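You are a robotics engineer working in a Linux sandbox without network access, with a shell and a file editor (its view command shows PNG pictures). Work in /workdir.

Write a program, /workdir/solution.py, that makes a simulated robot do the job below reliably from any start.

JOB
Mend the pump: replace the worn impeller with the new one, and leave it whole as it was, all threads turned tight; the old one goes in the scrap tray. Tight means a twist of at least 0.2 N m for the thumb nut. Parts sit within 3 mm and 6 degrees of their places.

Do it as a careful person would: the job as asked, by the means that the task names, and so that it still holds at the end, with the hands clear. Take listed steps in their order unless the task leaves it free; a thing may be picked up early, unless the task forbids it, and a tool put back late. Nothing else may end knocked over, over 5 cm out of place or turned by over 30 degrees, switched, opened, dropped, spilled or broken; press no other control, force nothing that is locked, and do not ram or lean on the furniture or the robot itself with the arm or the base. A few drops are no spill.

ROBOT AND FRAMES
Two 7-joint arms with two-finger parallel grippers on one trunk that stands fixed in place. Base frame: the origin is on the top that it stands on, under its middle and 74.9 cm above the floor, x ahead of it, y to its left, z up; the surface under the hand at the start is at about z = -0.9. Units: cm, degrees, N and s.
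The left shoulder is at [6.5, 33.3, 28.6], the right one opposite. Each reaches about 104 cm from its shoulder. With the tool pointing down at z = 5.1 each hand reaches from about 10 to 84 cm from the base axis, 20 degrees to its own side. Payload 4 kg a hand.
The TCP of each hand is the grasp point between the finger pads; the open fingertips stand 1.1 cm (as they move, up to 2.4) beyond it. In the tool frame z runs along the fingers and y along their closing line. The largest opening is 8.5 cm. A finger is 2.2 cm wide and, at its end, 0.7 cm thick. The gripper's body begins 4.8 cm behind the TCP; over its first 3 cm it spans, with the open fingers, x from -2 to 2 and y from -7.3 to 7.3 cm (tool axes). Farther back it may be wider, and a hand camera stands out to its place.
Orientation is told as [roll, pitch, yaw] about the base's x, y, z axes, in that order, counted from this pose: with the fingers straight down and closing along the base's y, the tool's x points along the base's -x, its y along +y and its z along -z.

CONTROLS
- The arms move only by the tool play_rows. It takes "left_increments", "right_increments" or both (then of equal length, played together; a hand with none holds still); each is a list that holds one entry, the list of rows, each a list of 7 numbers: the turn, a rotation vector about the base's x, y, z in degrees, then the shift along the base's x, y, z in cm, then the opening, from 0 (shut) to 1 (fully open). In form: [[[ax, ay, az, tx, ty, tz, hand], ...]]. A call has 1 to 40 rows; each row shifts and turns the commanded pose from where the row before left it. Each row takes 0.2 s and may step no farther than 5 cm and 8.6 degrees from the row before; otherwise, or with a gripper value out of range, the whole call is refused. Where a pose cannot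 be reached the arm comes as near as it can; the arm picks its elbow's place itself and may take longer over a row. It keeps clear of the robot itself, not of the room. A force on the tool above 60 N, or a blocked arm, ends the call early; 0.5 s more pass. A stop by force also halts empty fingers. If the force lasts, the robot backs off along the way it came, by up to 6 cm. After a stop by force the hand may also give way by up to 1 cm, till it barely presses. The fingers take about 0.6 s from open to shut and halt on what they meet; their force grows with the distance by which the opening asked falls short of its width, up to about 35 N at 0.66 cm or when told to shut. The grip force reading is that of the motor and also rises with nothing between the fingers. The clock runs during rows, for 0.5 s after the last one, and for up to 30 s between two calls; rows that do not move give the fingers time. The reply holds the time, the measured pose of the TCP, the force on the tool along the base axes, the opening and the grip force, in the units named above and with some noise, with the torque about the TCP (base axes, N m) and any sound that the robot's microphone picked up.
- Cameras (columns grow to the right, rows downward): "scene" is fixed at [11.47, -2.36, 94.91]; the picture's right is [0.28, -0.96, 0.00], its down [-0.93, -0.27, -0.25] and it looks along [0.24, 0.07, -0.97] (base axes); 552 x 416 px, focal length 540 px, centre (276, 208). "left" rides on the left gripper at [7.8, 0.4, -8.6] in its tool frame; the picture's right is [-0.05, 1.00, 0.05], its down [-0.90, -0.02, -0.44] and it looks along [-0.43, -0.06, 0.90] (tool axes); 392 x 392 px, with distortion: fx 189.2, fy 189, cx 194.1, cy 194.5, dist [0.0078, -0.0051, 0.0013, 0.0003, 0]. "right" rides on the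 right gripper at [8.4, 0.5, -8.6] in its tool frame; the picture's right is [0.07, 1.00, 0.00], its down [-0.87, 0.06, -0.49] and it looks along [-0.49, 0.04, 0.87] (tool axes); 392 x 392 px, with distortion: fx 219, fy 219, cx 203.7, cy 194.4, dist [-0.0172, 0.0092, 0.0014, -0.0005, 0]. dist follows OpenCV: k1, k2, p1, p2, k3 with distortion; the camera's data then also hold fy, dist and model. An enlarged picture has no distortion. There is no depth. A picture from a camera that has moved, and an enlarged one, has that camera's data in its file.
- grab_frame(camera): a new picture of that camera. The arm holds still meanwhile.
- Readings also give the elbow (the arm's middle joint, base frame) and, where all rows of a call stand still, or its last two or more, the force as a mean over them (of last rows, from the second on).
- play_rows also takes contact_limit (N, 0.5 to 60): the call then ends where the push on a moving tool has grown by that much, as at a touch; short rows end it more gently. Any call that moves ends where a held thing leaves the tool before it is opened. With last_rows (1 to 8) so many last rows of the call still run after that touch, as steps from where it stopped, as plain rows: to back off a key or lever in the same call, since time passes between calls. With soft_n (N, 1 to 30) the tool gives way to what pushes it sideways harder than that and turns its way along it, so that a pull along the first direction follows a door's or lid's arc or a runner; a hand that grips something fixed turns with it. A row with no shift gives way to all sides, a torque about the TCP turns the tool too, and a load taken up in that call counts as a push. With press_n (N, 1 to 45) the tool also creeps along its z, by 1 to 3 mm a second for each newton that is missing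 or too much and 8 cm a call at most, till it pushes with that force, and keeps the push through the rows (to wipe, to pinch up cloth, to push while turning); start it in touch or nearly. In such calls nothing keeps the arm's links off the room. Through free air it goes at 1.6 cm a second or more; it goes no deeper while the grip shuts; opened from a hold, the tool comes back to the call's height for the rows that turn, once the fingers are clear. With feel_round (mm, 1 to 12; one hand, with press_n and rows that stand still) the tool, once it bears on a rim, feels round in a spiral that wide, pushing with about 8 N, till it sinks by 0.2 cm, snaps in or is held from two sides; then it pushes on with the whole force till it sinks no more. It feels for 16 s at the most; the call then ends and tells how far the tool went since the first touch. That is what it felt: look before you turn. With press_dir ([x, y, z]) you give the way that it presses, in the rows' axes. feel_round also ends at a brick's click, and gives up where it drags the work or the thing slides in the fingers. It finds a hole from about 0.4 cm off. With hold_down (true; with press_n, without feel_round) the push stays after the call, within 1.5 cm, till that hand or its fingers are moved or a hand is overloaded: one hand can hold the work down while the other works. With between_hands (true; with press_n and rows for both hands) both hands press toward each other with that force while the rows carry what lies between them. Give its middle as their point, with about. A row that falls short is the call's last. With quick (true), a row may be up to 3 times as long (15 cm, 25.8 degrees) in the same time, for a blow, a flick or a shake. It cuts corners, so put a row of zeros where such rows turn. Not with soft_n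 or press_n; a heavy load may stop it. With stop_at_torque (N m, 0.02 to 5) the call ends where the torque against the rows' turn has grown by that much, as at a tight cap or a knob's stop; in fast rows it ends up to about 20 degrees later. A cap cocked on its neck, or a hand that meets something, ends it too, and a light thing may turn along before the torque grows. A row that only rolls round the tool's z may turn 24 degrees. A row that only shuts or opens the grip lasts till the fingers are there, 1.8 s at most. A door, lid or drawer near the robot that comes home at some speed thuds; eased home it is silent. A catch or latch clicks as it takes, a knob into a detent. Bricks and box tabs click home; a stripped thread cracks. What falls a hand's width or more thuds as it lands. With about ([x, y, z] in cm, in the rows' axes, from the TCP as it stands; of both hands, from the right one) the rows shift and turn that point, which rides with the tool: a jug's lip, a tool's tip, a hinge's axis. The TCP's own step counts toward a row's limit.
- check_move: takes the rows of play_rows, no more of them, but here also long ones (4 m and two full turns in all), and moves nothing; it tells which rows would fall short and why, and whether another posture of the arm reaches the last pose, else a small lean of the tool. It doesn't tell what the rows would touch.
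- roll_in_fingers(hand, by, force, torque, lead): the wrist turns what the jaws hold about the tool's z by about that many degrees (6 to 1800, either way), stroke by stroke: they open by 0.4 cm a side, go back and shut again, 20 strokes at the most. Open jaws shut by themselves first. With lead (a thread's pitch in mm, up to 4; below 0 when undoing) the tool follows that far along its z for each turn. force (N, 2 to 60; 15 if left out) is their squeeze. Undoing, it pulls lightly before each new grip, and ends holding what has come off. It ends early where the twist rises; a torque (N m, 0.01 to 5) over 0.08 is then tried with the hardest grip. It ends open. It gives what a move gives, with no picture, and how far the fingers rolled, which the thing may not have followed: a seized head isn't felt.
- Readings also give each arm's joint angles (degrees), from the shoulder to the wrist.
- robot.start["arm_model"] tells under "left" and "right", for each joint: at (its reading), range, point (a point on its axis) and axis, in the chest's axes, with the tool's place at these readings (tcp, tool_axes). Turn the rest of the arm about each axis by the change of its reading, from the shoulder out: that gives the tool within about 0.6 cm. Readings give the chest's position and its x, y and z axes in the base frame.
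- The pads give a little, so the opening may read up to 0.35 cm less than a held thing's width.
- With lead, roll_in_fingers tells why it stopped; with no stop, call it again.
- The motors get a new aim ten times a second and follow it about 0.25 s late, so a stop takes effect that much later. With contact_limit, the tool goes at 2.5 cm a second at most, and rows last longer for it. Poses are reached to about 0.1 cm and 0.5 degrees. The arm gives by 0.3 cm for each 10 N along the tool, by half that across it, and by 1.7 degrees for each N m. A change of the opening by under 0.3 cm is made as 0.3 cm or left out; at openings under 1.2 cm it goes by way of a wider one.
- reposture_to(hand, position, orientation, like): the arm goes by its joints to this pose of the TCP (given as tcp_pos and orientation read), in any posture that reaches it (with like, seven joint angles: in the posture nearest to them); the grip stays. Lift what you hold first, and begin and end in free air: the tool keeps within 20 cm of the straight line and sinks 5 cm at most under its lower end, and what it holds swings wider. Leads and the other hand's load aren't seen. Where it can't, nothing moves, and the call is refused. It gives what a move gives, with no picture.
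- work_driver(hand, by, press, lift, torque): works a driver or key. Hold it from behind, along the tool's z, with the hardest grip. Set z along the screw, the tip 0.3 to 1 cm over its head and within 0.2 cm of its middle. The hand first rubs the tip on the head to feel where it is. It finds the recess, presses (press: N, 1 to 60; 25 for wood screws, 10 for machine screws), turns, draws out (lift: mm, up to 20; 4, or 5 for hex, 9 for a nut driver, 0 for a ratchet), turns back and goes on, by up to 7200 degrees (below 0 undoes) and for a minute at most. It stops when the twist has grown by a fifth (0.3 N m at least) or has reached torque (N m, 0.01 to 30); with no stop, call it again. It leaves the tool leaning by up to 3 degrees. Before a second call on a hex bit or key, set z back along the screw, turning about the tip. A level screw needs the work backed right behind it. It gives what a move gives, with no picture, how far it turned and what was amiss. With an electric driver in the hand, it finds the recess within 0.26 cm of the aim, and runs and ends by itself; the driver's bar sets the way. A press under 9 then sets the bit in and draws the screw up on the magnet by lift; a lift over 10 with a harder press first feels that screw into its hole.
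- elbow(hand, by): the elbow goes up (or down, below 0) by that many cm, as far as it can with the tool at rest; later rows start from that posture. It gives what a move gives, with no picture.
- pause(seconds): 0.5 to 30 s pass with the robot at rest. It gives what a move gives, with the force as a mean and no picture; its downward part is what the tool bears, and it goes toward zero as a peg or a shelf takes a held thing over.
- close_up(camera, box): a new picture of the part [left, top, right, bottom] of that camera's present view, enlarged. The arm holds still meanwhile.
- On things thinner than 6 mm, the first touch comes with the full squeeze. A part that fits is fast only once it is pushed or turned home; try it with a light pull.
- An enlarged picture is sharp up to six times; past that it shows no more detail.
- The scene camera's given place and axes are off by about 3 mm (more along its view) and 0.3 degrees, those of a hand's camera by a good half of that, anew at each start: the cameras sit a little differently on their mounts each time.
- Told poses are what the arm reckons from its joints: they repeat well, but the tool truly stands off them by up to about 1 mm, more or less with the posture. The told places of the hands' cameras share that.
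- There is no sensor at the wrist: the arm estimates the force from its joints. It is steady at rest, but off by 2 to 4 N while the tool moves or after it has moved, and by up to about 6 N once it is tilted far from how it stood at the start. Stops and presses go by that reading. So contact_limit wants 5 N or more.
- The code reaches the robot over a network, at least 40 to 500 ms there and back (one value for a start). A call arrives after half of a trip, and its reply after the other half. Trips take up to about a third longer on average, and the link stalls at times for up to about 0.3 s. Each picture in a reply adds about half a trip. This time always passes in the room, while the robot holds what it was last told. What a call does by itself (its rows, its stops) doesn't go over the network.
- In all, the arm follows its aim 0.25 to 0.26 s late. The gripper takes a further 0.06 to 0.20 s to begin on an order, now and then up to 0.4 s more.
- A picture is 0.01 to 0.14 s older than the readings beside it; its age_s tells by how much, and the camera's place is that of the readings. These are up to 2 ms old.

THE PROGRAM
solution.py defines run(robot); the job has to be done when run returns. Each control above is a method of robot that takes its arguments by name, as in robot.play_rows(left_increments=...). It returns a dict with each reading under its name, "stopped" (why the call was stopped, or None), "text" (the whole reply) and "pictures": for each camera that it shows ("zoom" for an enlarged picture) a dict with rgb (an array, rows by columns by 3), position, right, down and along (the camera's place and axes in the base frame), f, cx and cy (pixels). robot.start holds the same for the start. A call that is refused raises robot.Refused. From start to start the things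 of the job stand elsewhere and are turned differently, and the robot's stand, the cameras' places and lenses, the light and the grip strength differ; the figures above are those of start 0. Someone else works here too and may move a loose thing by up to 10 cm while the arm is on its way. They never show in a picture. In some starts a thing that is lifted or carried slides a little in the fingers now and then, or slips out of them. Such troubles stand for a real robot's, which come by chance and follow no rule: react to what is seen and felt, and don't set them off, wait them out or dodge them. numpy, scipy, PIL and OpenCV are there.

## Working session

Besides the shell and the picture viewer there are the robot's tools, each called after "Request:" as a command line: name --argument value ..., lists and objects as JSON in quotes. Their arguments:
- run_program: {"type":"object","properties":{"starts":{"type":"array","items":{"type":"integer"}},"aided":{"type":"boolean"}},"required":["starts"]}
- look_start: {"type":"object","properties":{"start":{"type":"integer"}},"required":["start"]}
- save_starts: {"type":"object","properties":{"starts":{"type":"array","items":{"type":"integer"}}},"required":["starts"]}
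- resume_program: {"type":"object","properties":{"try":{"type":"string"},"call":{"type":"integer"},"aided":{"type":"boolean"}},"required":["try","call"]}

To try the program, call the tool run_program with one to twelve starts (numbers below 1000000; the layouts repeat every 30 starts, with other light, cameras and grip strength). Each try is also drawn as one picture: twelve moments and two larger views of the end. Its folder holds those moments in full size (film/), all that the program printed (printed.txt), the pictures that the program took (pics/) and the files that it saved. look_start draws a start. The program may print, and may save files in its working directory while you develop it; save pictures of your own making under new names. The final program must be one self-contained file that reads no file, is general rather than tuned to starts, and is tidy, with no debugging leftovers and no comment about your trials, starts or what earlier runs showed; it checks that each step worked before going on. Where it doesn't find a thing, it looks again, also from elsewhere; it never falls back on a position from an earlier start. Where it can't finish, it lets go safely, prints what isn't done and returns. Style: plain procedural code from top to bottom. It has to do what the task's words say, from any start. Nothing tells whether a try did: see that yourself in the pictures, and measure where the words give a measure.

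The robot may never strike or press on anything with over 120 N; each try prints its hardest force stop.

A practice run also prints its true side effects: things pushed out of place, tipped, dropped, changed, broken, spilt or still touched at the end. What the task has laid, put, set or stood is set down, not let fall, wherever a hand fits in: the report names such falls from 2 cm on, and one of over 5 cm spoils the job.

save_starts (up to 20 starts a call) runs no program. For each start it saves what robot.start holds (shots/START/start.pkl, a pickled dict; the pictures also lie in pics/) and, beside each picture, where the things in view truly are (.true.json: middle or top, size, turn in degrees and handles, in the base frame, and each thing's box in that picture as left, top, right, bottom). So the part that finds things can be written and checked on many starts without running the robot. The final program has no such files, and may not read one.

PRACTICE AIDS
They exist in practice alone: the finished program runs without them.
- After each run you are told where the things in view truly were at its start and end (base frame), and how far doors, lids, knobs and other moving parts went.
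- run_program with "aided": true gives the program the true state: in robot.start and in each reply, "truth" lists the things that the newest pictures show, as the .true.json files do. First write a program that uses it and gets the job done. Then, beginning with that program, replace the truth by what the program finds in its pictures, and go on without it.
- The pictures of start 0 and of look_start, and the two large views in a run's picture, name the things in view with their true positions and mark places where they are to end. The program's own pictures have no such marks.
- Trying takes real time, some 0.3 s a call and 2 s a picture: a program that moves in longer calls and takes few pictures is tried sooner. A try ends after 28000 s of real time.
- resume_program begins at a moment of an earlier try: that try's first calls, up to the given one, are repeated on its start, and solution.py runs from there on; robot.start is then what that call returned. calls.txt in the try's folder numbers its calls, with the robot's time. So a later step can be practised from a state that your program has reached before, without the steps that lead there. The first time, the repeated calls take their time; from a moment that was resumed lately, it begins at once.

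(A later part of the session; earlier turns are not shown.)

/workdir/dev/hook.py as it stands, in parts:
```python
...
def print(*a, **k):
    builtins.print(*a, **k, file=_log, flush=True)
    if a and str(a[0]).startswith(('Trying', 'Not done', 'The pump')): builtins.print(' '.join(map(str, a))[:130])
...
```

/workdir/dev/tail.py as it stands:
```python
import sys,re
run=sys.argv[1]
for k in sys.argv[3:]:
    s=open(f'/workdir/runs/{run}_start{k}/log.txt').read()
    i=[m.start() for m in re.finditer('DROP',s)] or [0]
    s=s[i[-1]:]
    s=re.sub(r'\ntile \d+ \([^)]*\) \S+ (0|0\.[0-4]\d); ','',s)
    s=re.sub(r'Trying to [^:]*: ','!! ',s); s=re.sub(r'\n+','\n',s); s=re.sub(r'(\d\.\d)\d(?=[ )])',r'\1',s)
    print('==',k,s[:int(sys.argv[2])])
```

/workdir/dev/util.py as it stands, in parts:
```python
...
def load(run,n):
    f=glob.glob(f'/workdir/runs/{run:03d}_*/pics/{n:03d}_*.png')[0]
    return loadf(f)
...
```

Request:
run_program --starts '[151,153,154,155,157,159,160,162,164,166,177,178]'

```text
start 151: the program ran to its end; ended at 2267 s after 1333 calls; force stops 0; side effects: none; picture: runs/033_start151/film.png
truly, at the start (base frame, cm): impeller middle [6.6, 14.9, 0.7], turned 154.0 degrees; inlet ring middle [20.1, 3.9, 8.5], turned -60.0 degrees; pump cover middle [20.1, 3.9, 11.2], turned -60.0 degrees; retaining cap middle [20.1, 3.9, 9.5], turned -60.0 degrees; thumb nut middle [16.9, 9.4, 9.6], turned -147.0 degrees; thumb nut middle [23.4, -1.7, 9.7], turned 120.0 degrees; worn impeller middle [20.1, 3.9, 7.5], turned -60.0 degrees; scrap top [21.2, -18.8, 0.0], turned -47.0 degrees; hair mousse can middle [33.7, 42.4, 9.0], turned 18.0 degrees; leaflet middle [45.5, 9.9, 12.0], turned -73.0 degrees
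truly, at the end (base frame, cm): impeller middle [20.1, 3.9, 7.6], turned -120.0 degrees; inlet ring middle [20.1, 3.9, 8.5], turned -54.0 degrees; pump cover middle [20.1, 4.0, 11.2], turned -60.0 degrees; thumb nut middle [-3.1, 28.5, 0.9], turned -12.0 degrees; thumb nut middle [28.7, -7.2, 0.3], turned -13.0 degrees; worn impeller middle [21.3, -18.5, 1.1], turned -30.0 degrees; scrap top [21.2, -18.8, 0.0], turned -47.0 degrees; silk wash bottle middle [34.2, -42.3, 11.0], turned -126.0 degrees; leaflet middle [45.5, 9.9, 12.0], turned -73.0 degrees; hair mousse can middle [33.7, 42.4, 9.0], turned 18.0 degrees
Trying to take off the first nut: the part slipped out of the fingers.
Trying to take off the cover: the part slipped out of the fingers.
Trying to take off the cap: the part slipped out of the fingers.
Trying to fit the new impeller: the part slipped out of the fingers.
Trying to fit the new impeller: the right arm was stopped on its way: out of reach.
Trying to fit the second nut: the part slipped out of the fingers.
Trying to fit the second nut: the left arm finds no way.
Trying to fit the second nut: the right arm finds no way.
Trying to fit the second nut: the right arm finds no way.
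Trying to fit the second nut: the right arm finds no way.
Trying to fit the second nut: the right arm finds no way.
Not done: fit the second nut; fit the first nut; see the worn impeller in the tray.

start 153: the program ran to its end; ended at 1076 s after 697 calls; force stops 0; side effects: none; picture: runs/033_start153/film.png
truly, at the start (base frame, cm): impeller middle [42.4, 23.5, 0.3], turned 102.0 degrees; inlet ring middle [34.5, 12.5, 8.6], turned -88.0 degrees; pump cover middle [34.5, 12.5, 11.5], turned -88.0 degrees; retaining cap middle [34.5, 12.5, 9.6], turned -88.0 degrees; thumb nut middle [34.3, 19.4, 9.8], turned -88.0 degrees; thumb nut middle [34.7, 5.6, 9.8], turned -88.0 degrees; worn impeller middle [34.5, 12.5, 7.5], turned -88.0 degrees; scrap top [37.1, -7.4, -0.5], turned -179.0 degrees; scrap tray middle [37.1, -7.4, 0.6], turned -179.0 degrees; leaflet middle [67.2, 11.3, 11.8], turned -82.0 degrees
truly, at the end (base frame, cm): impeller middle [42.2, 23.7, 0.3], turned 103.0 degrees; inlet ring middle [19.0, 7.1, 0.1], turned 3.0 degrees; pump cover middle [36.1, 47.0, 2.1], turned -60.0 degrees; retaining cap middle [48.0, 41.0, -0.1], turned -30.0 degrees; thumb nut middle [40.0, 33.0, -0.1], turned 60.0 degrees; thumb nut middle [21.9, -1.9, -0.1], turned 91.0 degrees; worn impeller middle [51.8, -19.7, 0.6], turned -122.0 degrees; scrap top [37.1, -7.4, -0.5], turned -179.0 degrees; scrap tray middle [37.1, -7.4, 0.6], turned -179.0 degrees; leaflet middle [67.2, 11.3, 11.8], turned -82.0 degrees
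Trying to take off the first nut: the part slipped out of the fingers.
Trying to take off the ring: the part slipped out of the fingers.
Trying to take off the worn impeller: the part slipped out of the fingers.
Trying to take off the worn impeller: the right arm was stopped on its way: out of reach.
Trying to take off the worn impeller: the right arm was stopped on its way: out of reach.
Trying to take off the worn impeller: the right arm was stopped on its way: out of reach.
Trying to take off the worn impeller: the right arm was stopped on its way: out of reach.
Trying to take off the worn impeller: the right arm was stopped on its way: out of reach.
Not done: take off the worn impeller; fit the new impeller; fit the cap; fit the ring; fit the cover; fit the second nut; fit the 
Trying to get the hands clear: the right arm was stopped on its way: out of reach.

start 154: the program ran to its end; ended at 1370 s after 921 calls; force stops 0; side effects: none; picture: runs/033_start154/film.png
truly, at the start (base frame, cm): impeller middle [49.4, -6.9, 0.7], turned 96.0 degrees; inlet ring middle [56.7, 9.2, 9.2], turned 13.0 degrees; pump cover middle [56.7, 9.2, 12.1], turned 13.0 degrees; thumb nut middle [50.0, 7.7, 10.3], turned 13.0 degrees; thumb nut middle [63.5, 10.7, 10.5], turned -179.0 degrees; scrap top [71.4, 12.2, -0.1], turned 0.0 degrees; leaflet middle [41.6, 30.6, 12.3], turned 33.0 degrees
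truly, at the end (base frame, cm): impeller middle [49.3, -6.8, 0.7], turned 95.0 degrees; inlet ring middle [35.9, -14.3, 0.6], turned 83.0 degrees; pump cover middle [25.0, 0.1, 2.6], turned 30.0 degrees; retaining cap middle [43.9, -17.0, 0.3], turned -115.0 degrees; thumb nut middle [57.1, -13.2, 0.3], turned 14.0 degrees; thumb nut middle [39.0, -4.1, 0.3], turned 15.0 degrees; worn impeller middle [56.7, 9.2, 8.1], turned 13.0 degrees; scrap top [71.4, 12.2, -0.1], turned 0.0 degrees; washing powder box middle [91.5, -11.6, 11.3], turned 5.0 degrees; scrap tray middle [71.4, 12.2, 0.9], turned 0.0 degrees; leaflet middle [41.6, 30.6, 12.3], turned 33.0 degrees
Trying to take off the first nut: the part slipped out of the fingers.
Trying to take off the ring: the part slipped out of the fingers.
Trying to take off the cap: the part slipped out of the fingers.
Trying to take off the cap: the cap is out of reach.
Trying to take off the cap: the cap is out of reach.
Trying to take off the cap: the cap is out of reach.
Trying to take off the cap: the cap is out of reach.
Trying to take off the cap: the cap is out of reach.
Not done: take off the cap; take off the worn impeller; fit the new impeller; fit the cap; fit the ring; fit the cover; fit the se

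start 155: the program ran to its end; ended at 2296 s after 1440 calls; force stops 0; side effects: none; picture: runs/033_start155/film.png
truly, at the start (base frame, cm): impeller middle [25.6, 30.5, 0.9], turned 173.0 degrees; inlet ring middle [30.3, 15.9, 8.6], turned -83.0 degrees; pump cover middle [30.3, 15.9, 11.3], turned -83.0 degrees; thumb nut middle [29.6, 22.3, 9.8], turned 46.0 degrees; thumb nut middle [31.1, 9.6, 9.7], turned -83.0 degrees; scrap top [20.0, 1.9, 0.1], turned 37.0 degrees; leaflet middle [62.3, 14.0, 13.4], turned -94.0 degrees; laundry detergent middle [34.1, -27.2, 14.0], turned -9.0 degrees; scrap tray middle [20.0, 1.9, 1.1], turned 37.0 degrees
truly, at the end (base frame, cm): impeller middle [30.3, 15.9, 7.6], turned 157.0 degrees; inlet ring middle [30.4, 15.9, 8.6], turned -86.0 degrees; pump cover middle [30.3, 15.9, 11.3], turned -84.0 degrees; retaining cap middle [30.3, 15.9, 9.6], turned -16.0 degrees; thumb nut middle [29.6, 22.3, 9.7], turned 145.0 degrees; thumb nut middle [31.1, 9.6, 9.7], turned 11.0 degrees; worn impeller middle [20.2, 2.3, 1.2], turned -90.0 degrees; scrap top [20.0, 1.9, 0.1], turned 37.0 degrees; scrap tray middle [20.0, 1.9, 1.1], turned 37.0 degrees; laundry detergent middle [34.1, -27.2, 14.0], turned -9.0 degrees
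Trying to take off the first nut: the part slipped out of the fingers.
Trying to take off the cover: the part slipped out of the fingers.
Trying to take off the ring: the part slipped out of the fingers.
Trying to fit the cap: the part slipped out of the fingers.
Trying to fit the cap: the fingers met something on their way to the cap.
Trying to fit the cover: the part slipped out of the fingers.
Trying to fit the second nut: the part slipped out of the fingers.
The pump is mended.

start 157: the program ran to its end; ended at 2711 s after 1353 calls; force stops 0; side effects: wr impeller worn was dropped, not set down; picture: runs/033_start157/film.png
truly, at the start (base frame, cm): impeller middle [37.2, 15.5, 0.9], turned -141.0 degrees; inlet ring middle [29.0, 5.4, 9.4], turned -100.0 degrees; pump cover middle [29.0, 5.4, 12.3], turned -100.0 degrees; thumb nut middle [30.2, 12.2, 10.6], turned -151.0 degrees; thumb nut middle [27.8, -1.5, 10.7], turned 114.0 degrees; scrap top [35.4, -14.0, 0.1], turned -165.0 degrees; laundry detergent middle [42.2, 46.8, 14.0], turned 14.0 degrees; scrap tray middle [35.4, -14.0, 1.1], turned -165.0 degrees
truly, at the end (base frame, cm): impeller middle [29.0, 5.4, 8.3], turned 21.0 degrees; inlet ring middle [29.1, 5.4, 9.4], turned -100.0 degrees; pump cover middle [29.1, 5.2, 12.3], turned -100.0 degrees; thumb nut middle [30.2, 12.2, 11.1], turned -146.0 degrees; thumb nut middle [39.1, -27.9, 0.5], turned 120.0 degrees; worn impeller middle [35.4, -14.3, 1.3], turned -90.0 degrees; scrap top [35.4, -14.0, 0.1], turned -165.0 degrees; scrap tray middle [35.4, -14.0, 1.1], turned -165.0 degrees; leaflet middle [60.4, 1.7, 13.2], turned -99.0 degrees; laundry detergent middle [42.2, 46.8, 14.0], turned 14.0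 degrees
Trying to take off the second nut: the part slipped out of the fingers.
Trying to take off the cap: the part slipped out of the fingers.
Trying to take off the worn impeller: the part slipped out of the fingers.
Trying to fit the new impeller: the part slipped out of the fingers.
Trying to fit the new impeller: the fingers met something on their way to the new impeller.
Trying to fit the new impeller: the fingers met something on their way to the new impeller.
Trying to fit the second nut: the part slipped out of the fingers.
Trying to fit the second nut: the fingers met something on their way to the second nut.
Trying to fit the second nut: the right arm was stopped on its way: out of reach.
Trying to fit the second nut: the right arm was stopped on its way: out of reach.
Trying to fit the second nut: the right arm was stopped on its way: out of reach.
Trying to fit the second nut: the right arm finds no way.
Not done: fit the second nut; fit the first nut; see the worn impeller in the tray.
Trying to get the hands clear: the right arm was stopped on its way: out of reach.

start 159: the program ran to its end; ended at 5180 s after 2706 calls; force stops 0; side effects: wr retainer was dropped, not set down; picture: runs/033_start159/film.png
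truly, at the start (base frame, cm): impeller middle [24.0, 20.0, 1.1], turned 73.0 degrees; inlet ring middle [32.7, 10.6, 9.3], turned -78.0 degrees; pump cover middle [32.7, 10.6, 12.2], turned -78.0 degrees; thumb nut middle [31.2, 17.3, 10.5], turned 27.0 degrees; thumb nut middle [34.1, 4.0, 10.5], turned 52.0 degrees; scrap top [40.2, -5.2, 0.2], turned -93.0 degrees; silk wash bottle middle [34.5, 42.3, 11.3], turned 51.0 degrees; scrap tray middle [40.2, -5.2, 1.3], turned -93.0 degrees; leaflet middle [60.1, 9.7, 13.4], turned -78.0 degrees
truly, at the end (base frame, cm): impeller middle [32.7, 10.7, 8.3], turned -18.0 degrees; inlet ring middle [17.0, 6.0, 0.9], turned -49.0 degrees; pump cover middle [39.6, -26.8, 2.9], turned -175.0 degrees; retaining cap middle [35.0, 11.1, 8.3], turned -111.0 degrees; thumb nut middle [51.1, 43.9, 0.7], turned -135.0 degrees; thumb nut middle [21.9, -3.9, 0.7], turned -142.0 degrees; worn impeller middle [40.0, -7.5, 1.4], turned 90.0 degrees; scrap top [39.2, -7.5, 0.2], turned -88.0 degrees; silk wash bottle middle [35.2, 42.8, 11.3], turned 53.0 degrees; scrap tray middle [39.2, -7.5, 1.3], turned -88.0 degrees; leaflet middle [62.9, 10.7, 13.4], turned -76.0 degrees
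Trying to take off the cover: the part slipped out of the fingers.
Trying to take off the ring: the part slipped out of the fingers.
Trying to take off the cap: the part slipped out of the fingers.
Trying to take off the worn impeller: the part slipped out of the fingers.
Trying to take off the worn impeller: the worn impeller isn't where it was.
Trying to fit the new impeller: the part slipped out of the fingers.
Trying to fit the cap: the part slipped out of the fingers.
Trying to fit the cap: the fingers met something on their way to the cap.
Trying to fit the cap: the fingers met something on their way to the cap.
Trying to fit the cap: the fingers met something on their way to the cap.
Trying to fit the cap: the fingers met something on their way to the cap.
Trying to fit the cap: the fingers met something on their way to the cap.
Not done: fit the cap; fit the ring; fit the cover; fit the second nut; fit the first nut; see the worn impeller in the tray.

start 160: the program ran to its end; ended at 3062 s after 1800 calls; force stops 0; side effects: none; picture: runs/033_start160/film.png
truly, at the start (base frame, cm): impeller middle [35.7, 12.3, 0.9], turned -30.0 degrees; inlet ring middle [27.3, 7.3, 8.6], turned -79.0 degrees; pump cover middle [27.3, 7.3, 11.2], turned -79.0 degrees; retaining cap middle [27.3, 7.3, 9.5], turned -79.0 degrees; thumb nut middle [26.1, 13.5, 9.7], turned 129.0 degrees; thumb nut middle [28.5, 1.1, 9.8], turned 160.0 degrees; worn impeller middle [27.3, 7.3, 7.6], turned -79.0 degrees; scrap top [35.2, -10.2, 0.2], turned -74.0 degrees; leaflet middle [55.7, 3.3, 14.0], turned -81.0 degrees; scrap tray middle [35.2, -10.2, 1.3], turned -74.0 degrees
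truly, at the end (base frame, cm): impeller middle [27.3, 7.3, 7.7], turned -19.0 degrees; pump cover middle [27.3, 7.3, 11.2], turned -79.0 degrees; thumb nut middle [26.1, 13.5, 9.6], turned -114.0 degrees; thumb nut middle [28.5, 1.1, 9.6], turned -34.0 degrees; worn impeller middle [35.2, -10.6, 1.3], turned -60.0 degrees; scrap top [34.2, -10.7, 0.2], turned -74.0 degrees; scrap tray middle [34.2, -10.7, 1.3], turned -74.0 degrees; leaflet middle [55.7, 3.3, 14.0], turned -81.0 degrees; small spray bottle middle [35.5, -38.5, 11.1], turned -96.0 degrees
Trying to take off the cover: the part slipped out of the fingers.
Trying to take off the cover: the cover didn't come to rest on the table.
Trying to take off the ring: the ring isn't where it was.
Trying to fit the new impeller: the part slipped out of the fingers.
Trying to fit the cover: the part slipped out of the fingers.
Trying to fit the cover: the left arm finds no way.
Trying to fit the cover: the right arm finds no way.
Trying to back off: the part slipped out of the fingers.
Trying to fit the second nut: the fingers didn't get the second nut.
The pump is mended.

start 162: the program ran to its end; ended at 6047 s after 3747 calls; force stops 0; side effects: silk wash bottle tipped; silk wash bottle was pushed out of place; picture: runs/033_start162/film.png
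truly, at the start (base frame, cm): impeller middle [14.1, 20.8, 1.1], turned 133.0 degrees; inlet ring middle [25.7, 2.5, 9.3], turned -82.0 degrees; pump cover middle [25.7, 2.5, 12.1], turned -82.0 degrees; retaining cap middle [25.7, 2.5, 10.3], turned -82.0 degrees; thumb nut middle [24.8, 9.2, 10.5], turned 176.0 degrees; thumb nut middle [26.6, -4.1, 10.4], turned -82.0 degrees; worn impeller middle [25.7, 2.5, 8.2], turned -82.0 degrees; scrap top [23.3, -13.5, 0.3], turned 166.0 degrees; silk wash bottle middle [36.1, 19.0, 11.3], turned -68.0 degrees; leaflet middle [58.5, -4.7, 12.2], turned -63.0 degrees; scrap tray middle [23.3, -13.5, 1.5], turned 166.0 degrees
truly, at the end (base frame, cm): impeller middle [25.7, 2.6, 8.2], turned 158.0 degrees; inlet ring middle [56.0, 36.1, 0.9], turned -90.0 degrees; pump cover middle [38.9, 36.0, 2.9], turned 30.0 degrees; retaining cap middle [29.9, -3.9, 0.8], turned -6.0 degrees; thumb nut middle [28.1, 73.1, 1.2], turned 120.0 degrees; thumb nut middle [37.7, -20.1, 0.9], turned -10.0 degrees; worn impeller middle [23.0, -13.7, 1.5], turned 89.0 degrees; scrap top [23.3, -13.5, 0.3], turned 166.0 degrees; scrap tray middle [23.3, -13.5, 1.5], turned 166.0 degrees; leaflet middle [58.5, -4.7, 12.2], turned -63.0 degrees; washing powder box middle [34.0, -43.7, 11.6], turned -63.0 degrees
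Trying to take off the second nut: the part slipped out of the fingers.
Trying to take off the cover: the part slipped out of the fingers.
Trying to take off the cap: the part slipped out of the fingers.
Trying to take off the cap: the fingers met something on their way to the cap.
Trying to take off the cap: the right arm finds no way.
Trying to take off the worn impeller: the part slipped out of the fingers.
Trying to fit the new impeller: the new impeller doesn't go in.
Trying to fit the cap: the cap isn't where it was.
Trying to fit the cap: the part slipped out of the fingers.
Trying to fit the cap: the fingers met something on their way to the cap.
Trying to fit the cap: the fingers didn't get the cap.
Trying to fit the cap: the right arm fell short.
Trying to fit the cap: the fingers met something on their way to the cap.
Not done: fit the cap; fit the ring; fit the cover; fit the second nut; fit the first nut; see the worn impeller in the tray.

start 164: the program ran to its end; ended at 1778 s after 1216 calls; force stops 0; side effects: none; picture: runs/033_start164/film.png
truly, at the start (base frame, cm): impeller middle [13.0, 17.8, 0.8], turned -12.0 degrees; inlet ring middle [24.5, 1.2, 9.5], turned -98.0 degrees; pump cover middle [24.5, 1.2, 12.5], turned -98.0 degrees; thumb nut middle [25.5, 8.3, 10.7], turned -98.0 degrees; thumb nut middle [23.5, -5.9, 10.7], turned 131.0 degrees; worn impeller middle [24.5, 1.2, 8.4], turned -98.0 degrees; scrap top [13.3, -20.3, 0.0], turned -80.0 degrees; leaflet middle [48.4, -4.1, 12.5], turned -107.0 degrees; scrap tray middle [13.3, -20.3, 1.2], turned -80.0 degrees
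truly, at the end (base frame, cm): impeller middle [13.0, 17.8, 0.8], turned -12.0 degrees; inlet ring middle [43.1, -56.9, 0.7], turned 30.0 degrees; pump cover middle [26.0, -55.8, 2.8], turned -30.0 degrees; retaining cap middle [32.1, 15.1, 0.4], turned -151.0 degrees; thumb nut middle [37.0, -45.9, 0.4], turned -73.0 degrees; thumb nut middle [35.8, -35.1, 0.4], turned -75.0 degrees; worn impeller middle [37.9, 27.1, 0.8], turned -120.0 degrees; scrap top [13.3, -20.3, 0.0], turned -80.0 degrees; scrap tray middle [13.3, -20.3, 1.2], turned -80.0 degrees; leaflet middle [48.4, -4.1, 12.5], turned -107.0 degrees
Trying to take off the first nut: the part slipped out of the fingers.
Trying to take off the cover: the part slipped out of the fingers.
Trying to take off the worn impeller: the scrap tray isn't seen.
Trying to take off the worn impeller: the left arm finds no way.
Trying to take off the worn impeller: the left arm finds no way.
Trying to take off the worn impeller: the left arm finds no way.
Trying to take off the worn impeller: the left arm finds no way.
Trying to take off the worn impeller: the left arm finds no way.
Not done: take off the worn impeller; fit the new impeller; fit the cap; fit the ring; fit the cover; fit the second nut; fit the

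start 166: the program ran to its end; ended at 1809 s after 1087 calls; force stops 0; side effects: none; picture: runs/033_start166/film.png
truly, at the start (base frame, cm): impeller middle [29.0, 14.8, 0.6], turned -87.0 degrees; inlet ring middle [37.1, 10.4, 8.8], turned -101.0 degrees; pump cover middle [37.1, 10.4, 11.6], turned -101.0 degrees; thumb nut middle [38.4, 17.0, 9.9], turned -101.0 degrees; thumb nut middle [35.8, 3.8, 9.9], turned -101.0 degrees; scrap top [25.6, -16.4, -0.2], turned -102.0 degrees; small spray bottle middle [48.8, 39.1, 10.7], turned -164.0 degrees; leaflet middle [58.9, 6.7, 12.2], turned -119.0 degrees; scrap tray middle [25.6, -16.4, 1.0], turned -102.0 degrees
truly, at the end (base frame, cm): impeller middle [37.1, 10.4, 7.7], turned 18.0 degrees; inlet ring middle [37.1, 10.4, 8.8], turned -101.0 degrees; pump cover middle [37.2, 10.4, 11.6], turned -101.0 degrees; thumb nut middle [38.4, 17.0, 9.9], turned -102.0 degrees; thumb nut middle [35.8, 3.8, 9.9], turned -172.0 degrees; worn impeller middle [25.2, -16.1, 1.0], turned 121.0 degrees; scrap top [25.6, -16.4, -0.2], turned -102.0 degrees; scrap tray middle [25.6, -16.4, 1.0], turned -102.0 degrees; small spray bottle middle [48.8, 39.1, 10.7], turned -164.0 degrees
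Trying to take off the second nut: the part slipped out of the fingers.
Trying to take off the cover: the part slipped out of the fingers.
Trying to take off the worn impeller: the part slipped out of the fingers.
Trying to take off the worn impeller: the right arm finds no way.
Trying to take off the worn impeller: the right arm finds no way.
Trying to take off the worn impeller: the right arm finds no way.
Trying to take off the worn impeller: the right arm finds no way.
Trying to fit the new impeller: the new impeller doesn't go in.
Trying to fit the cap: the fingers didn't get the cap.
Trying to fit the first nut: the part slipped out of the fingers.
The pump is mended.

start 177: the program ran to its end; ended at 3100 s after 1587 calls; force stops 0; side effects: none; picture: runs/033_start177/film.png
truly, at the start (base frame, cm): impeller middle [44.9, 1.7, 0.9], turned 150.0 degrees; inlet ring middle [61.7, 5.4, 9.1], turned 3.0 degrees; pump cover middle [61.7, 5.4, 12.0], turned 3.0 degrees; thumb nut middle [54.9, 5.0, 10.2], turned 3.0 degrees; thumb nut middle [68.5, 5.8, 10.3], turned -27.0 degrees; scrap top [96.0, -4.3, 0.1], turned 4.0 degrees; laundry detergent middle [31.6, -21.6, 14.0], turned -170.0 degrees; leaflet middle [58.9, 30.6, 12.4], turned 7.0 degrees
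truly, at the end (base frame, cm): impeller middle [61.7, 5.3, 8.1], turned -176.0 degrees; inlet ring middle [61.7, 5.3, 9.1], turned 13.0 degrees; pump cover middle [61.6, 5.4, 12.0], turned 3.0 degrees; thumb nut middle [54.9, 5.0, 10.2], turned -43.0 degrees; thumb nut middle [68.5, 5.8, 10.2], turned 2.0 degrees; worn impeller middle [97.1, -3.5, 1.3], turned -26.0 degrees; scrap top [96.1, -4.2, 0.1], turned 4.0 degrees; leaflet middle [58.9, 30.6, 12.4], turned 7.0 degrees; laundry detergent middle [31.6, -21.6, 14.0], turned -170.0 degrees; scrap tray middle [96.1, -4.2, 1.2], turned 4.0 degrees
Trying to take off the second nut: the part slipped out of the fingers.
Trying to take off the cover: the part slipped out of the fingers.
Trying to take off the ring: the part slipped out of the fingers.
Trying to take off the worn impeller: the part slipped out of the fingers.
Trying to fit the new impeller: the part slipped out of the fingers.
Trying to fit the cover: the part slipped out of the fingers.
The pump is mended.

start 178: the program ran to its end; ended at 2838 s after 2287 calls; force stops 1, the hardest at 60 N; side effects: bath spray tipped; wr pump nut0 on the floor; bath spray was pushed out of place; picture: runs/033_start178/film.png
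truly, at the start (base frame, cm): impeller middle [63.7, -4.6, 0.3], turned 98.0 degrees; inlet ring middle [47.5, -5.6, 8.1], turned 167.0 degrees; pump cover middle [47.5, -5.6, 10.9], turned 167.0 degrees; thumb nut middle [53.7, -7.0, 9.2], turned 167.0 degrees; thumb nut middle [41.2, -4.2, 9.3], turned 119.0 degrees; scrap top [16.7, 7.4, -0.4], turned 138.0 degrees; bathroom spray middle [56.8, 18.0, 12.7], turned 89.0 degrees; leaflet middle [42.2, -30.7, 13.3], turned -175.0 degrees; scrap tray middle [16.7, 7.4, 0.8], turned 138.0 degrees
truly, at the end (base frame, cm): impeller middle [63.7, -4.6, 0.3], turned 98.0 degrees; inlet ring middle [47.5, -5.6, 8.1], turned 167.0 degrees; pump cover middle [47.4, -5.6, 10.9], turned 167.0 degrees; thumb nut middle [118.7, 283.5, -73.5], turned 62.0 degrees; thumb nut middle [26.0, -6.0, 0.0], turned 119.0 degrees; scrap top [16.7, 7.4, -0.4], turned 138.0 degrees; leaflet middle [42.2, -30.7, 13.3], turned -175.0 degrees; scrap tray middle [16.7, 7.4, 0.8], turned 138.0 degrees
Trying to take off the second nut: the part slipped out of the fingers.
Trying to take off the second nut: the right arm fell short.
Trying to take off the second nut: the second nut isn't found.
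LEANT 2295 the right forearm leant on something, up to 6 N
LEANT 2298 the right forearm leant on something, up to 5 N
LEANT 2300 the right forearm leant on something, up to 11 N
LEANT 2304 the right forearm leant on something, up to 9 N
Trying to take off the second nut: the second nut isn't found.
Trying to take off the second nut: the right arm was stopped on its way: stopped in row 5 (right hand): the force on the tool pass
Trying to take off the second nut: the left arm finds no way.
Not done: take off the second nut; take off the cover; take off the ring; take off the cap; take off the worn impeller; fit the ne
```

```bash
cd /workdir; python3 dev/tail.py 033 2600 153 157; grep -A12 "^worn impeller > " runs/033_start164/log.txt | cut -c1-420 | head -14;  grep -oh "ELB [^;]*" runs/033_*/log.txt | awk '{printf "%s%s ",$2,$3}' | cut -c1-1500
```

```text
== 153 DROP worn impeller [34. -2. 21.] 736
!! the part slipped out of the fingers.
ELB l -8>-5; ELB r 6>6; ELB l 5>5; 
tile 2 (12.6 4.2 0.8) 67.7 0.60; near (10.4 3.1 2.6) 50.6 0.17; 
tile 2 (30.9 3.7 -0.0) 147.9 0.56; near (32.1 3.7 0.5) 137.3 0.74; ELB r 6>6; 
tile 4 (32.1 3.7 0.5) 137.3 0.93; ELB l -5>-5; near (32.1 3.7 0.5) 137.1 0.77; found astray (31.5 3.1 1.4); 
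worn impeller > table right (15.9) 128.0 t 918; look astray (0.0 0.0) 0.22; learn (-0.0 0.0 -0.0) 1.0 0.39; ELB r -21>-5; hold (-0.0 0.0 0.0) 0.5 | (-0.1 0.0 0.3) 2.5 0.7 SLID; rests -0.18; ELB r 11>6; ELB r 9>-0; 
tile 0 (51.7 -19.7 0.5) 137.0 0.78; near (51.8 -19.7 0.5) 136.4 0.85; found astray (51.0 -20.0 1.4); 
worn impeller > table right (13.4) 95.0 t 1020; look astray (0.2 -0.0) 0.53; 
SHORT right t1038 0/2 at [ 56 -20   7.] lean[ 2 42.] yaw-167 goal [ 56 -19   7.] lean[-9 41.] yaw-162 q[  6  79 -21  26   8 117  -3.] other[27 45 43.] | right hand out of reach, approached as far as the arm can: row 1 (row 1: joint 6 at its end (1 is at the shoulder); short by 0.7 cm and 6.0 degrees) right joints allow a turn about the tool's z of: [180.0, -180.0] | right hand would fall short: row 1 (row 1: joint 6 at its end (1 is at the shoulder); short by 0.6 cm and 5.0 degrees; no clear posture reaches the last pose from here; it does with the tool turned by [11.0, -7.0, -8.0] degrees about the base axes)
!! the right arm was stopped on its way: out of reach.
worn impeller > table right (13.4) 95.0 t 1042; look astray (-0.0 0.0) 0.55; 
SHORT right t1046 0/2 at [ 56 -20   7.] lean[ 2 42.] yaw-167 goal [ 56 -20   7.] lean[ 2 43.] yaw-167 q[  5  79 -22  25  10 117  -3.] other[27 45 43.] | right hand out of reach, approached as far as the arm can: row 1 (row 1: joint 6 at its end (1 is at the shoulder); short by 0.4 cm and 4.0 degrees) right joints allow a turn about the tool's z of: [180.0, -180.0] | every row is in reach
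!! the right arm was stopped on its way: out of reach.
worn impeller > table right (13.4) 95.0 t 1050; look astray (-0.0 -0.0) 0.52; 
SHORT right t1054 0/2 at [ 56 -20   7.] lean[ 2 41.] yaw-168 goal [ 56 -20   7.] lean[ 2 43.] yaw-167 q[ 10  78   2  26 -11 117   3.] other[27 45 43.] | right hand out of reach, approached as far as the arm can: row 1 (row 1: joint 6 at its end (1 is at the shoulder); short by 0.5 cm and 4.0 degrees) right joints allow a turn about the tool's z of: [180.0, -180.0] | every row is in reach
!! the right arm was stopped on its way: out of reach.
worn impeller > table right (13.4) 95.0 t 1058; look astray (0.0 0.0) 0.54; 
SHORT right t1062 0/2 at [ 56 -20   7.] 
== 157 DROP second nut [33. 10. 20.] 1906
!! the part slipped out of the fingers.
ELB r -8>-5; ELB l 5>5; ELB l -8>-5; ELB r 10>7; ELB l 9>6; 
tile 6 (28.1 -10.8 0.9) 109.5 0.74; ELB r 13>5; near (28.5 -11.5 1.4) 76.1 0.25; 
tile 8 (41.6 -10.7 1.1) 106.5 0.62; near (41.3 -11.5 1.6) 120.5 0.32; 
tile 8 (41.0 -9.6 0.7) 74.6 0.51; near (40.8 -10.1 1.2) 117.4 0.42; ELB l -8>-6; 
tile 9 (45.2 20.0 0.4) 178.8 1.18; ELB l -6>-6; near (45.2 20.0 0.4) 179.1 1.12; found astray (45.2 20.0 1.3); 
second nut > table right (22.7) 128.0 t 2260; look astray (-0.0 0.0) 0.67; !! the fingers met something on their way to the second nut.
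ELB r 11>6; ELB r 10>1; 
tile 0 (45.2 20.0 0.4) 178.0 1.17; ELB l 6>6; ELB l 9>7; near (45.2 20.0 0.4) 179.7 1.14; found astray (45.2 20.0 1.3); 
second nut > table right (23.4) 128.0 t 2374; ELB r -9>-6; look astray (-0.0 0.0) 0.85; learn (-0.0 0.0 -0.0) 1.0 0.83; ELB r -9>-5; hold (-0.0 0.0 0.0) 0.9 | (0.0 0.0 -0.0) 0.2 0.9 ; rests 0.05; ELB r 5>5; 
tile 0 (46.7 -32.1 1.0) 96.8 0.85; near (46.7 -32.1 1.0) 90.2 0.92; found astray (47.3 -32.7 1.0); 
second nut > table right (8.0) 38.0 t 2491; ELB r -18>-14; ELB r -18>-6; look astray (-0.0 -0.0) 0.90; learn (0.0 -0.0 -0.0) 0.9 0.82; ELB r 8>6; ELB r 17>12; hold (-0.0 0.0 -0.0) 0.9 | (-0.0 0.0 -0.0) 0.2 0.9 ; rests 0.02; look table (-0.0 0.0) 1.01; 
second nut > pump right (5.0 0.0) 0.0 t 2554; ELB r 19>11; ELB r 10>3; look table (-0.0 -0.0) 1.08; learn (0.0 0.0 -0.0) 0.9 1.08; ELB r 12>5; ELB r 18>12; hold (-0.0 0.0 0.0) 0.9 | (-0.0 0.0 -0.0) 0.2 0.9 ; enter 0.5 of 1.15; seated 0.5  -0.90; ELB r 17>13; look pump (0.0 -0.0) 0.90; ELB r 24>24; 
SHORT right t2626 0/2 at [30 12 13.] lean[-0 -0.] yaw-68 goal [30 12 13.] lean[0 0.] yaw-52 q[  29   86 -111   87  -92 -111  175.] other[34 49 43.] | right hand out of reach, approached as far as the arm can: row 1 (row 1: joint 7 at its end (1 is at the shoulder); short by 0.0 cm and 8.0 degrees) right joints allow a turn about the tool's z of: [360.0, 0.0] | right hand would fall short: row 1 (row 1: joint 7 at its end (1 is at the shoulder); short by 0.1 cm and 16.0 degrees; another posture of the arm reaches the last pose)
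!! the right arm was stopped on its way: out of reach.
ELB r 22>22; ELB r 24>13; look pump (0.0 -0.0) 0.87; ELB r 23>23; 
SHORT right t2656 0/2 at [30 12 13.] lean[-0 -0.] yaw-67 goal [30 12 13.] lean[0 0.] yaw-52 q[  31   90 -117   87  -88 -118  176.] other[34 49 43.] | right hand out of reach, approached as far as the arm can: row 1 (row 1: joint 6, 7 at its end (1 is at the shoulder); short by 0.2 cm and 8.0 degrees) right joints allo
worn impeller > tray right (5.01 3.08) 0.00 t 1397; look pump (-0.01 0.04) 0.64; learn (0.02 0.02 -0.01) 1.00 0.48; tray (14.50 -20.50) (14.75 -20.75) (5.86 6.21); hold (0.05 -0.03 0.00) 0.83 | (-0.00 -0.03 0.03) 0.96 0.92 SLID; rests 0.02; look lost (0.02 -0.05) 0.89; Trying to take off the worn impeller: the scrap tray isn't seen.

tile 0 (14.43 -21.27 1.36) 0.09 0.86; ELB r 6>6; near (14.46 -21.29 1.35) 0.23 0.72; 
tile 3 (21.76 -20.93 1.89) 118.47 0.60; near (21.37 -19.33 2.57) 112.27 0.41; found astray (14.46 -21.29 0.03); 
worn impeller > table left (7.28) 20.00 t 1601; look astray (-0.07 0.04) 0.87; learn (-0.01 0.02 -0.00) 1.00 0.66; hold (-0.01 -0.01 0.00) 0.85 | (-0.04 -0.01 0.03) 0.57 0.88 ; rests -0.02; look table (0.01 -0.02) 0.90; 
worn impeller > tray left (5.02 0.62) 0.00 t 1700; look table (-0.04 -0.03) 1.01; learn (-0.04 0.03 -0.00) 1.00 0.85; Trying to take off the worn impeller: the left arm finds no way.
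Trying to take off the worn impeller: the left arm finds no way.
Trying to take off the worn impeller: the left arm finds no way.
Trying to take off the worn impeller: the left arm finds no way.
Trying to take off the worn impeller: the left arm finds no way.
Not done: take off the worn impeller; fit the new impeller; fit the cap; fit the ring; fit the cover; fit the second nut; fit the first nut; see the worn impeller in the tray.
hold (-0.02 0.02 0.00) 0.84 | (-0.04 0.02 -0.03) 1.52 0.90 SLID; rests 0.01; look table (0.01 -0.02) 1.00; 
l20>6 l11>8 r5>5 r5>5 r10>4 r-10>-10 r-11>-11 r-12>-12 r-11>-11 r-12>-12 r-13>-13 r-13>-13 r-13>-4 r-9>-9 r-10>-10 r-10>-10 r-10>-10 r-10>-10 r-10>-10 r-11>-11 r-11>-11 r-11>-11 r-12>-12 r-12>-12 r-13>-13 r-13>-13 r-13>-7 r-9>-9 r-10>-10 r-10>-10 r-11>-11 r-11>-11 r-11>-11 r-12>-12 r-12>-12 r-12>-12 r-13>-13 r-6>-6 r-8>-6 r-6>-6 l6>6 l-8>-5 l9>2 l-10>-4 l-8>-5 l10>3 r-5>-5 l11>9 l5>5 r-8>-6 r-11>-5 r5>5 r8>6 r9>8 r5>5 r8>6 r12>6 l5>5 r5>5 r9>4 r10>5 r6>6 l10>6 l13>2 l10>5 l-10>-8 l-8>-5 l-5>-5 l-5>-5 l-5>-5 l-5>-5 l-5>-5 l-5>-5 l-5>-5 l-5>-5 l-5>-5 l-5>-5 l-5>-5 l-5>-5 l-5>-5 l-5>-5 l-5>-5 l-5>-5 l-5>-5 l-5>-5 l-5>-5 l-5>-5 l-5>-5 l-5>-5 l-5>-5 l-5>-5 l-5>-5 l-5>-5 l-5>-5 l-5>-5 l-5>-5 l-5>-5 l-5>-5 l-5>-5 l-5>-5 l-5>-5 l-5>-5 l-5>-5 l-5>-5 l-5>-5 l-5>-5 l-5>-5 l-5>-5 l-5>-5 l-5>-5 l-5>-5 l-5>-5 l-5>-5 l-5>-5 l-5>-5 l-5>-5 l-5>-5 l-5>-5 l-5>-5 l-5>-5 l-5>-5 l-5>-5 l-5>-5 l-5>-5 l-5>-5 l-5>-5 l-5>-5 r6>6 r6>6 r6>6 r6>6 r6>6 r6>6 r6>6 r6>6 r6>6 r6>6 r6>6 r6>6 r6>6 r6>6 r6>6 r6>6 r6>6 r6>6 l8>5 r5>5 r8>6 r9>4 r8>6 r-13>-13 r-13>-6 r-9>-9 r-11>-11 r-11>-11 r-11>-11 r-11>-11 r-12>-12 r-12>-12 r-12>-12 r-12>-12 r-13>-13 r-13>-13 r-13>-7 r-9>-9 r-10>-10 r9>7 r-5>-5 r-5>-5 l19>3 l10>10 l11>11 l11>11 l12>12 l12>12 l12>12 l13>2 l-11>-6 l-8>-5 r6>6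 l5>5 r6>6 l-5>-5 r-21>-5 r11>6 r9>-0 l7>5 l13>2 l10>10 l11>11 l12>12 l12>12 l12>12 l13>13 l13>13 l13>2 l-13>-4 l-6>-5 r-11>-6 r-26>-3 r-14>-3 l5>5 l5>5 r8>5 r14>3 r-14>-6 r-9>-9 r-10>-10 r-11>-11 r-12>-12 r-12>-12 r-13>-13 r-13>-5 r-10>-10 r-
```

```bash
cd /workdir; sed -i 's/    s=re.sub(r.Trying to/    s=re.sub(r"ELB [^;]*; ","",s)\n&/' dev/tail.py; python3 dev/tail.py 033 1300 151 154 159 162; grep -A5 "DROP worn" runs/033_start157/log.txt | sed 's/ELB [^;]*; //g' | cut -c1-330; python3 - <<'E'
import pickle
s=pickle.load(open('shots/0/start.pkl','rb'))
m=s['arm_model']['right']
for k in m: print(k,m[k])
E
```

```text
== 151 DROP second nut [19.  9. 19.] 1564
!! the part slipped out of the fingers.
tile 1 (28.1 -0.8 10.8) 132.5 0.71; near (27.9 0.5 10.9) 86.2 0; 
tile 10 (49.3 10.6 0.9) 89.1 0.81; near (48.5 12.2 0.3) 97.8 0; 
tile 14 (49.6 5.4 0.7) 81.9 0.99; near (50.5 5.4 0.8) 88.2 0; 
tile 14 (46.4 0.1 0.7) 45.0 0.71; near (45.4 -0.3 1.1) 116.5 0; 
tile 14 (48.6 -8.2 0.9) 48.0 0.71; near (48.0 -9.0 0.9) 94.5 0; 
tile 16 (-3.1 28.3 1.1) 91.1 1.05; near (-3.0 28.3 1.0) 90.6 0.83; found astray (-2.9 29.0 0.9); 
second nut > table left (49.3) 52.0 t 2219; !! the left arm finds no way.
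second nut > table right (51.3) 65.0 t 2235; !! the right arm finds no way.
second nut > table right (51.1) 65.0 t 2243; !! the right arm finds no way.
second nut > table right (51.1) 65.0 t 2250; !! the right arm finds no way.
second nut > table right (51.1) 65.0 t 2257; !! the right arm finds no way.
Not done: fit the second nut; fit the first nut; see the worn impeller in the tray.

== 154 DROP cap [56.  9. 16.] 1079
!! the part slipped out of the fingers.
tile 0 (53.6 14.0 7.1) 124.5 0.73; near (54.6 12.6 6.8) 102.8 0; 
tile 0 (54.6 14.1 8.8) 136.0 0.59; near (54.6 14.7 9.8) 93.5 0; 
tile 1 (47.5 5.3 -0.0) 105.6 0.65; near (49.0 6.8 0.6) 79.4 0; 
tile 1 (63.2 12.5 0.5) 26.0 0.59; near (63.0 13.1 -0.5) 94.1 0.54; 
tile 4 (50.5 14.2 0.5) 71.5 0.66; near (51.8 15.0 -0.3) 119.0 0.64; 
tile 5 (63.4 14.6 1.5) 114.9 0.68; near (63.7 14.7 1.0) 72.5 0; 
tile 5 (62.9 14.8 0.4) 115.4 0.65; near (64.4 15.0 0.4) 94.4 0; 
tile 7 (51.4 14.8 0.6) 74.3 0.80; near (51.8 14.9 -0.1) 117.9 0; found astray (51.6 15.7 0.0); !! the cap is out of reach.
!! the cap is out of reach.
!! the cap is out of reach.
!! the cap is out of reach.
!! the cap is out of reach.
Not done: take off the cap; take off the worn impeller; fit the new impeller; fit the cap; fit the ring; fit the cover; fit the second nut; fit the first nut; see the worn impeller in the tray.

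== 159 DROP cap [34. 11. 20.] 4649
!! the part slipped out of the fingers.
tile 0 (35.1 11.1 8.3) 84.5 1.01; near (35.0 11.1 8.3) 85.7 0.91; found astray (34.3 11.3 8.2); 
cap > table right (60.8) 65.0 t 4692; look astray (-0.0 -0.0) 0.70; !! the fingers met something on their way to the cap.
tile 0 (35.0 11.1 8.3) 90.0 0.96; near (35.0 11.1 8.2) 90.8 0.94; found astray (34.2 11.4 8.3); 
cap > table right (74.4) 82.1 t 4769; look astray (0.0 -0.0) 0.74; !! the fingers met something on their way to the cap.
tile 0 (35.0 11.1 8.3) 91.3 1.02; near (35.0 11.1 8.3) 91.0 0.92; found astray (34.2 11.4 8.3); 
cap > table right (73.3) 52.0 t 4827; look astray (0.0 -0.0) 0.78; !! the fingers met something on their way to the cap.
tile 0 (35.0 11.0 8.5) 11.8 0.89; near (34.9 11.1 8.4) 3.5 0.67; 
tile 1 (35.2 7.8 1.6) 110.2 0.61; near (34.3 7.2 1.1) 54.9 0; 
tile 5 (38.0 15.9 1.1) 92.1 0.66; near (36.8 15.3 0.6) 101.4 0; found astray (34.9 11.1 7.6); 
cap > table left (53.3) 38.0 t 5074; look astray (0.1 0.4) 0.32; !! the fingers met something on their way to the cap.
tile 0 (35.0 11.1 8.4) 87.3 1.00; near (35.0 11.1 8.3) 89.3 0.98; found astray (34.2 11.4 8.3); 
cap > table right (82.9) 128.1 t 5136; look astray (-0.0 0.0) 0.66; !! the fingers met something on their way to the cap.
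Not done: fit t
== 162 DROP cap [44. -6.  9.] 5245
!! the part slipped out of the fingers.
tile 0 (45.0 -3.1 1.7) 131.8 0.84; near (46.1 -3.2 0.8) 127.5 0.56; 
tile 0 (50.2 -12.0 1.1) 132.0 0.83; near (51.0 -12.6 0.7) 127.2 0.56; 
tile 0 (48.5 -9.0 1.3) 131.8 0.77; near (49.1 -8.6 0.5) 127.7 0.56; 
tile 1 (28.5 -3.9 0.7) 18.1 0.61; near (28.6 -4.0 0.7) 89.4 0.77; found astray (28.5 -3.3 0.8); 
cap > table left (25.2) 52.0 t 5427; look astray (-0.0 0.5) 0.34; !! the fingers met something on their way to the cap.
tile 0 (28.6 -4.0 0.9) 87.4 0.64; near (28.6 -4.0 0.8) 89.6 0.75; 
tile 2 (44.5 -1.2 1.0) 133.5 0.87; near (45.7 -1.9 0.4) 127.4 0.60; 
tile 2 (43.3 0.7 1.2) 133.8 0.86; near (43.0 2.3 1.1) 127.5 0.62; 
tile 2 (45.7 -3.6 1.1) 133.3 0.79; near (46.4 -4.5 1.2) 127.5 0.60; found astray (28.5 -3.2 0.8); 
cap > table left (41.3) 52.0 t 5635; look astray (-0.0 -0.1) 0.75; !! the fingers didn't get the cap.
tile 0 (29.0 -3.8 -0.0) 86.8 0.69; near (29.9 -3.9 0.7) 89.9 0.65; 
tile 1 (32.3 -0.8 9.3) 89.1 0.56; near (33.2 -0.6 9.4) 119.2 0.22; 
tile 2 (19.1 3.1 0.8) 83.0 0.84; near (19.3 3.1 0.6) 85.0 0; 
tile 4 (32.7 -0.1 0.9) 79.6 0.56; near (32.3 1.1 0.0) 76.1 0.36; 
tile 4 (33.1 3.5 -0.0) 93.7 0.56; near (32.3 2.8 0.6) 78.6 0.27; 
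tile 4 (31.7 6.0 0.0) 75.6 0.55; near (31.9 4.8 1.0) 104.4 0.34; 
tile 5
DROP worn impeller [ 35. -16.  21.] 885
Trying to take off the worn impeller: the part slipped out of the fingers.

tile 0 (34.22 -15.78 1.31) 0.33 1.29; near (34.21 -15.79 1.32) 0.15 1.32; found astray (34.21 -15.79 0.08); 
worn impeller > table right (5.06) 0.00 t 929; look astray (-0.00 0.03) 1.02; learn (0.07 0.03 -0.01) 0.99 0.81; hold (0.02 0.02 0.00) 0.75 | (0.01 0.00 -0.04) 1.30 0.81 SLID; rests 0.15; look table (-0.01 -0.11) 0.96; 
worn impeller > tray right (5.03 0.01) 0.00 t 975; look table (0.01 -0.00) 1.01; learn (0.03 0.03 -0.01) 0.99 0.85; tray (35.41 -14.17) (35.40 -14.20) (7.16 6.21); hold (-0.03 0.04 0.00) 0.66 | (-0.01 0.04 -0.11) 1.54 0.71 ; rests 0.02; look lost (-0.13 -0.06) 1.03; tray (35.40 -14.20) (35.25 -14.25) (7.20 6.21); 
at [-2.8, 17.83, -39.29, 81.26, 11.2, 84.86, 143.86]
range [[-175.0, 175.0], [-126.0, 126.0], [-175.0, 175.0], [2.0, 145.0], [-175.0, 175.0], [-117.0, 117.0], [-175.0, 175.0]]
point [[6.0, -33.0, -12.83], [5.97, -33.54, 0.0], [12.38, -34.49, 20.03], [18.45, -34.29, 40.18], [34.86, -21.54, 38.44], [43.37, -15.31, 37.49], [43.36, -15.29, 20.74]]
axis [[0.0, 0.0, 1.0], [0.0489, 0.9988, 0.0], [-0.3059, 0.015, -0.952], [-0.5642, 0.8025, 0.1939], [-0.8045, -0.5872, 0.0896], [-0.5896, 0.8077, 0.0004], [0.0002, -0.0004, 1.0]]
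slides [False, False, False, False, False, False, False]
tcp [43.36, -15.28, 6.54]
tool_axes [[-1.0, 0.0003, 0.0002], [0.0003, 1.0, 0.0004], [-0.0002, 0.0004, -1.0]]
```

```bash
cd /workdir && grep -h "LEANT\|SHORT" runs/033_start178/log.txt runs/033_start162/log.txt runs/033_start151/log.txt | cut -c1-420; grep -h "DROP\| > \|Trying" runs/033_start162/log.txt | sed 's/ELB [^;]*; //g; s/tile .*found/found/; s/; look.*Trying/ Trying/; s/; look.*//' | cut -c1-130 | head -36
```

```text
SHORT right t635 6/10 at [60  8 17.] lean[ 3 -0.] yaw120 goal [59  7 15.] lean[0 0.] yaw120 q[ 40  56  14  41 -14  82 -90.] other[30 29 43.] | right joints allow a turn about the tool's z of: [90.0, -280.0] | every row is in reach
Trying LEANT 2295 the right forearm leant on something, up to 6 N [  6. -10.  32.]
Trying LEANT 2298 the right forearm leant on something, up to 5 N [ 22. -10.  32.]
Trying LEANT 2300 the right forearm leant on something, up to 11 N [  6. -10.  32.]
Trying LEANT 2304 the right forearm leant on something, up to 9 N [23. -6. 29.]
SHORT right t2353 3/11 at [30 18 34.] lean[ 1 -4.] yaw129 goal [49  7 25.] lean[-0 -0.] yaw137 q[  71   35   11   52   -3   92 -114.] other[32 29 43.] | right joints allow a turn about the tool's z of: [70.0, -310.0] stops so far: 1, the hardest at 60 N stopped in row 5 (right hand): the force on the tool passed its limit at 60 N (the readings are from after the stop); the commanded pose is now the measured one | eve
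SHORT right t6019 9/10 at [30 -6 10.] lean[11  0.] yaw-95 goal [30 -6  9.] lean[10 -1.] yaw-96 q[ 39  22  -3 126 -17  26  58.] other[18 54 43.] | right joints allow a turn about the tool's z of: [290.0, -210.0] | every row is in reach
SHORT right t1287 1/2 at [ 33 -13   7.] lean[-10 -38.] yaw165 goal [ 33 -13   7.] lean[-10 -40.] yaw166 q[  87   37   20  141   90   28 -175.] other[10 57 43.] | right hand out of reach, approached as far as the arm can: row 1 (row 1: joint 7 at its end (1 is at the shoulder); short by 0.3 cm and 1.0 degrees) right joints allow a turn about the tool's z of: [0.0, -350.0] | right hand would fall short: row 1 (row 1: j
first nut > table right (5.15) 0.00 t 110
second nut > table right (5.12) 0.00 t 322
DROP second nut [34. -2. 17.] 514
Trying to take off the second nut: the part slipped out of the fingers.
second nut > table left (5.05) 0.00 t 569
cover > table left (5.04) 0.00 t 611
DROP cover [36. 16. 27.] 637
Trying to take off the cover: the part slipped out of the fingers.
cover > table left (16.76) 20.00 t 689
ring > table left (5.01) 0.00 t 748
cap > table left (5.01) 0.00 t 785
DROP cap [31. -2. 16.] 807
Trying to take off the cap: the part slipped out of the fingers.
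cap > table right (21.84) 128.00 t 845
cap > table left (56.62) 95.00 t 3490 Trying to take off the cap: the fingers met something on their way to the cap.
cap > table right (7.19) 38.00 t 4532; Trying to take off the cap: the right arm finds no way.
cap > table right (7.96) 52.00 t 4542
worn impeller > tray right (5.04 0.52) 0.00 t 4581
DROP worn impeller [26.  0. 18.] 4622
Trying to take off the worn impeller: the part slipped out of the fingers.
worn impeller > table right (17.54) 95.00 t 4856
worn impeller > tray right (5.10 0.14) 0.00 t 4956
new impeller > pump right (7.45 3.07) 0.00 t 5005 Trying to fit the new impeller: the new impeller doesn't go in.
new impeller > pump right (5.01 0.01) 0.00 t 5078
cap > pump right (5.79 0.79) 0.00 t 5135 Trying to fit the cap: the cap isn't where it was.
cap > table left (11.06 36.61) 52.00 t 5204
DROP cap [44. -6.  9.] 5245
Trying to fit the cap: the part slipped out of the fingers.
cap > table left (25.21) 52.00 t 5427 Trying to fit the cap: the fingers met something on their way to the cap.
cap > table left (41.36) 52.00 t 5635 Trying to fit the cap: the fingers didn't get the cap.
cap > table right (27.26) 80.00 t 6010; 
Trying to fit the cap: the right arm fell short.
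cap > table right (27.24) 80.00 t 6026 Trying to fit the cap: the fingers met something on their way to the cap.
```

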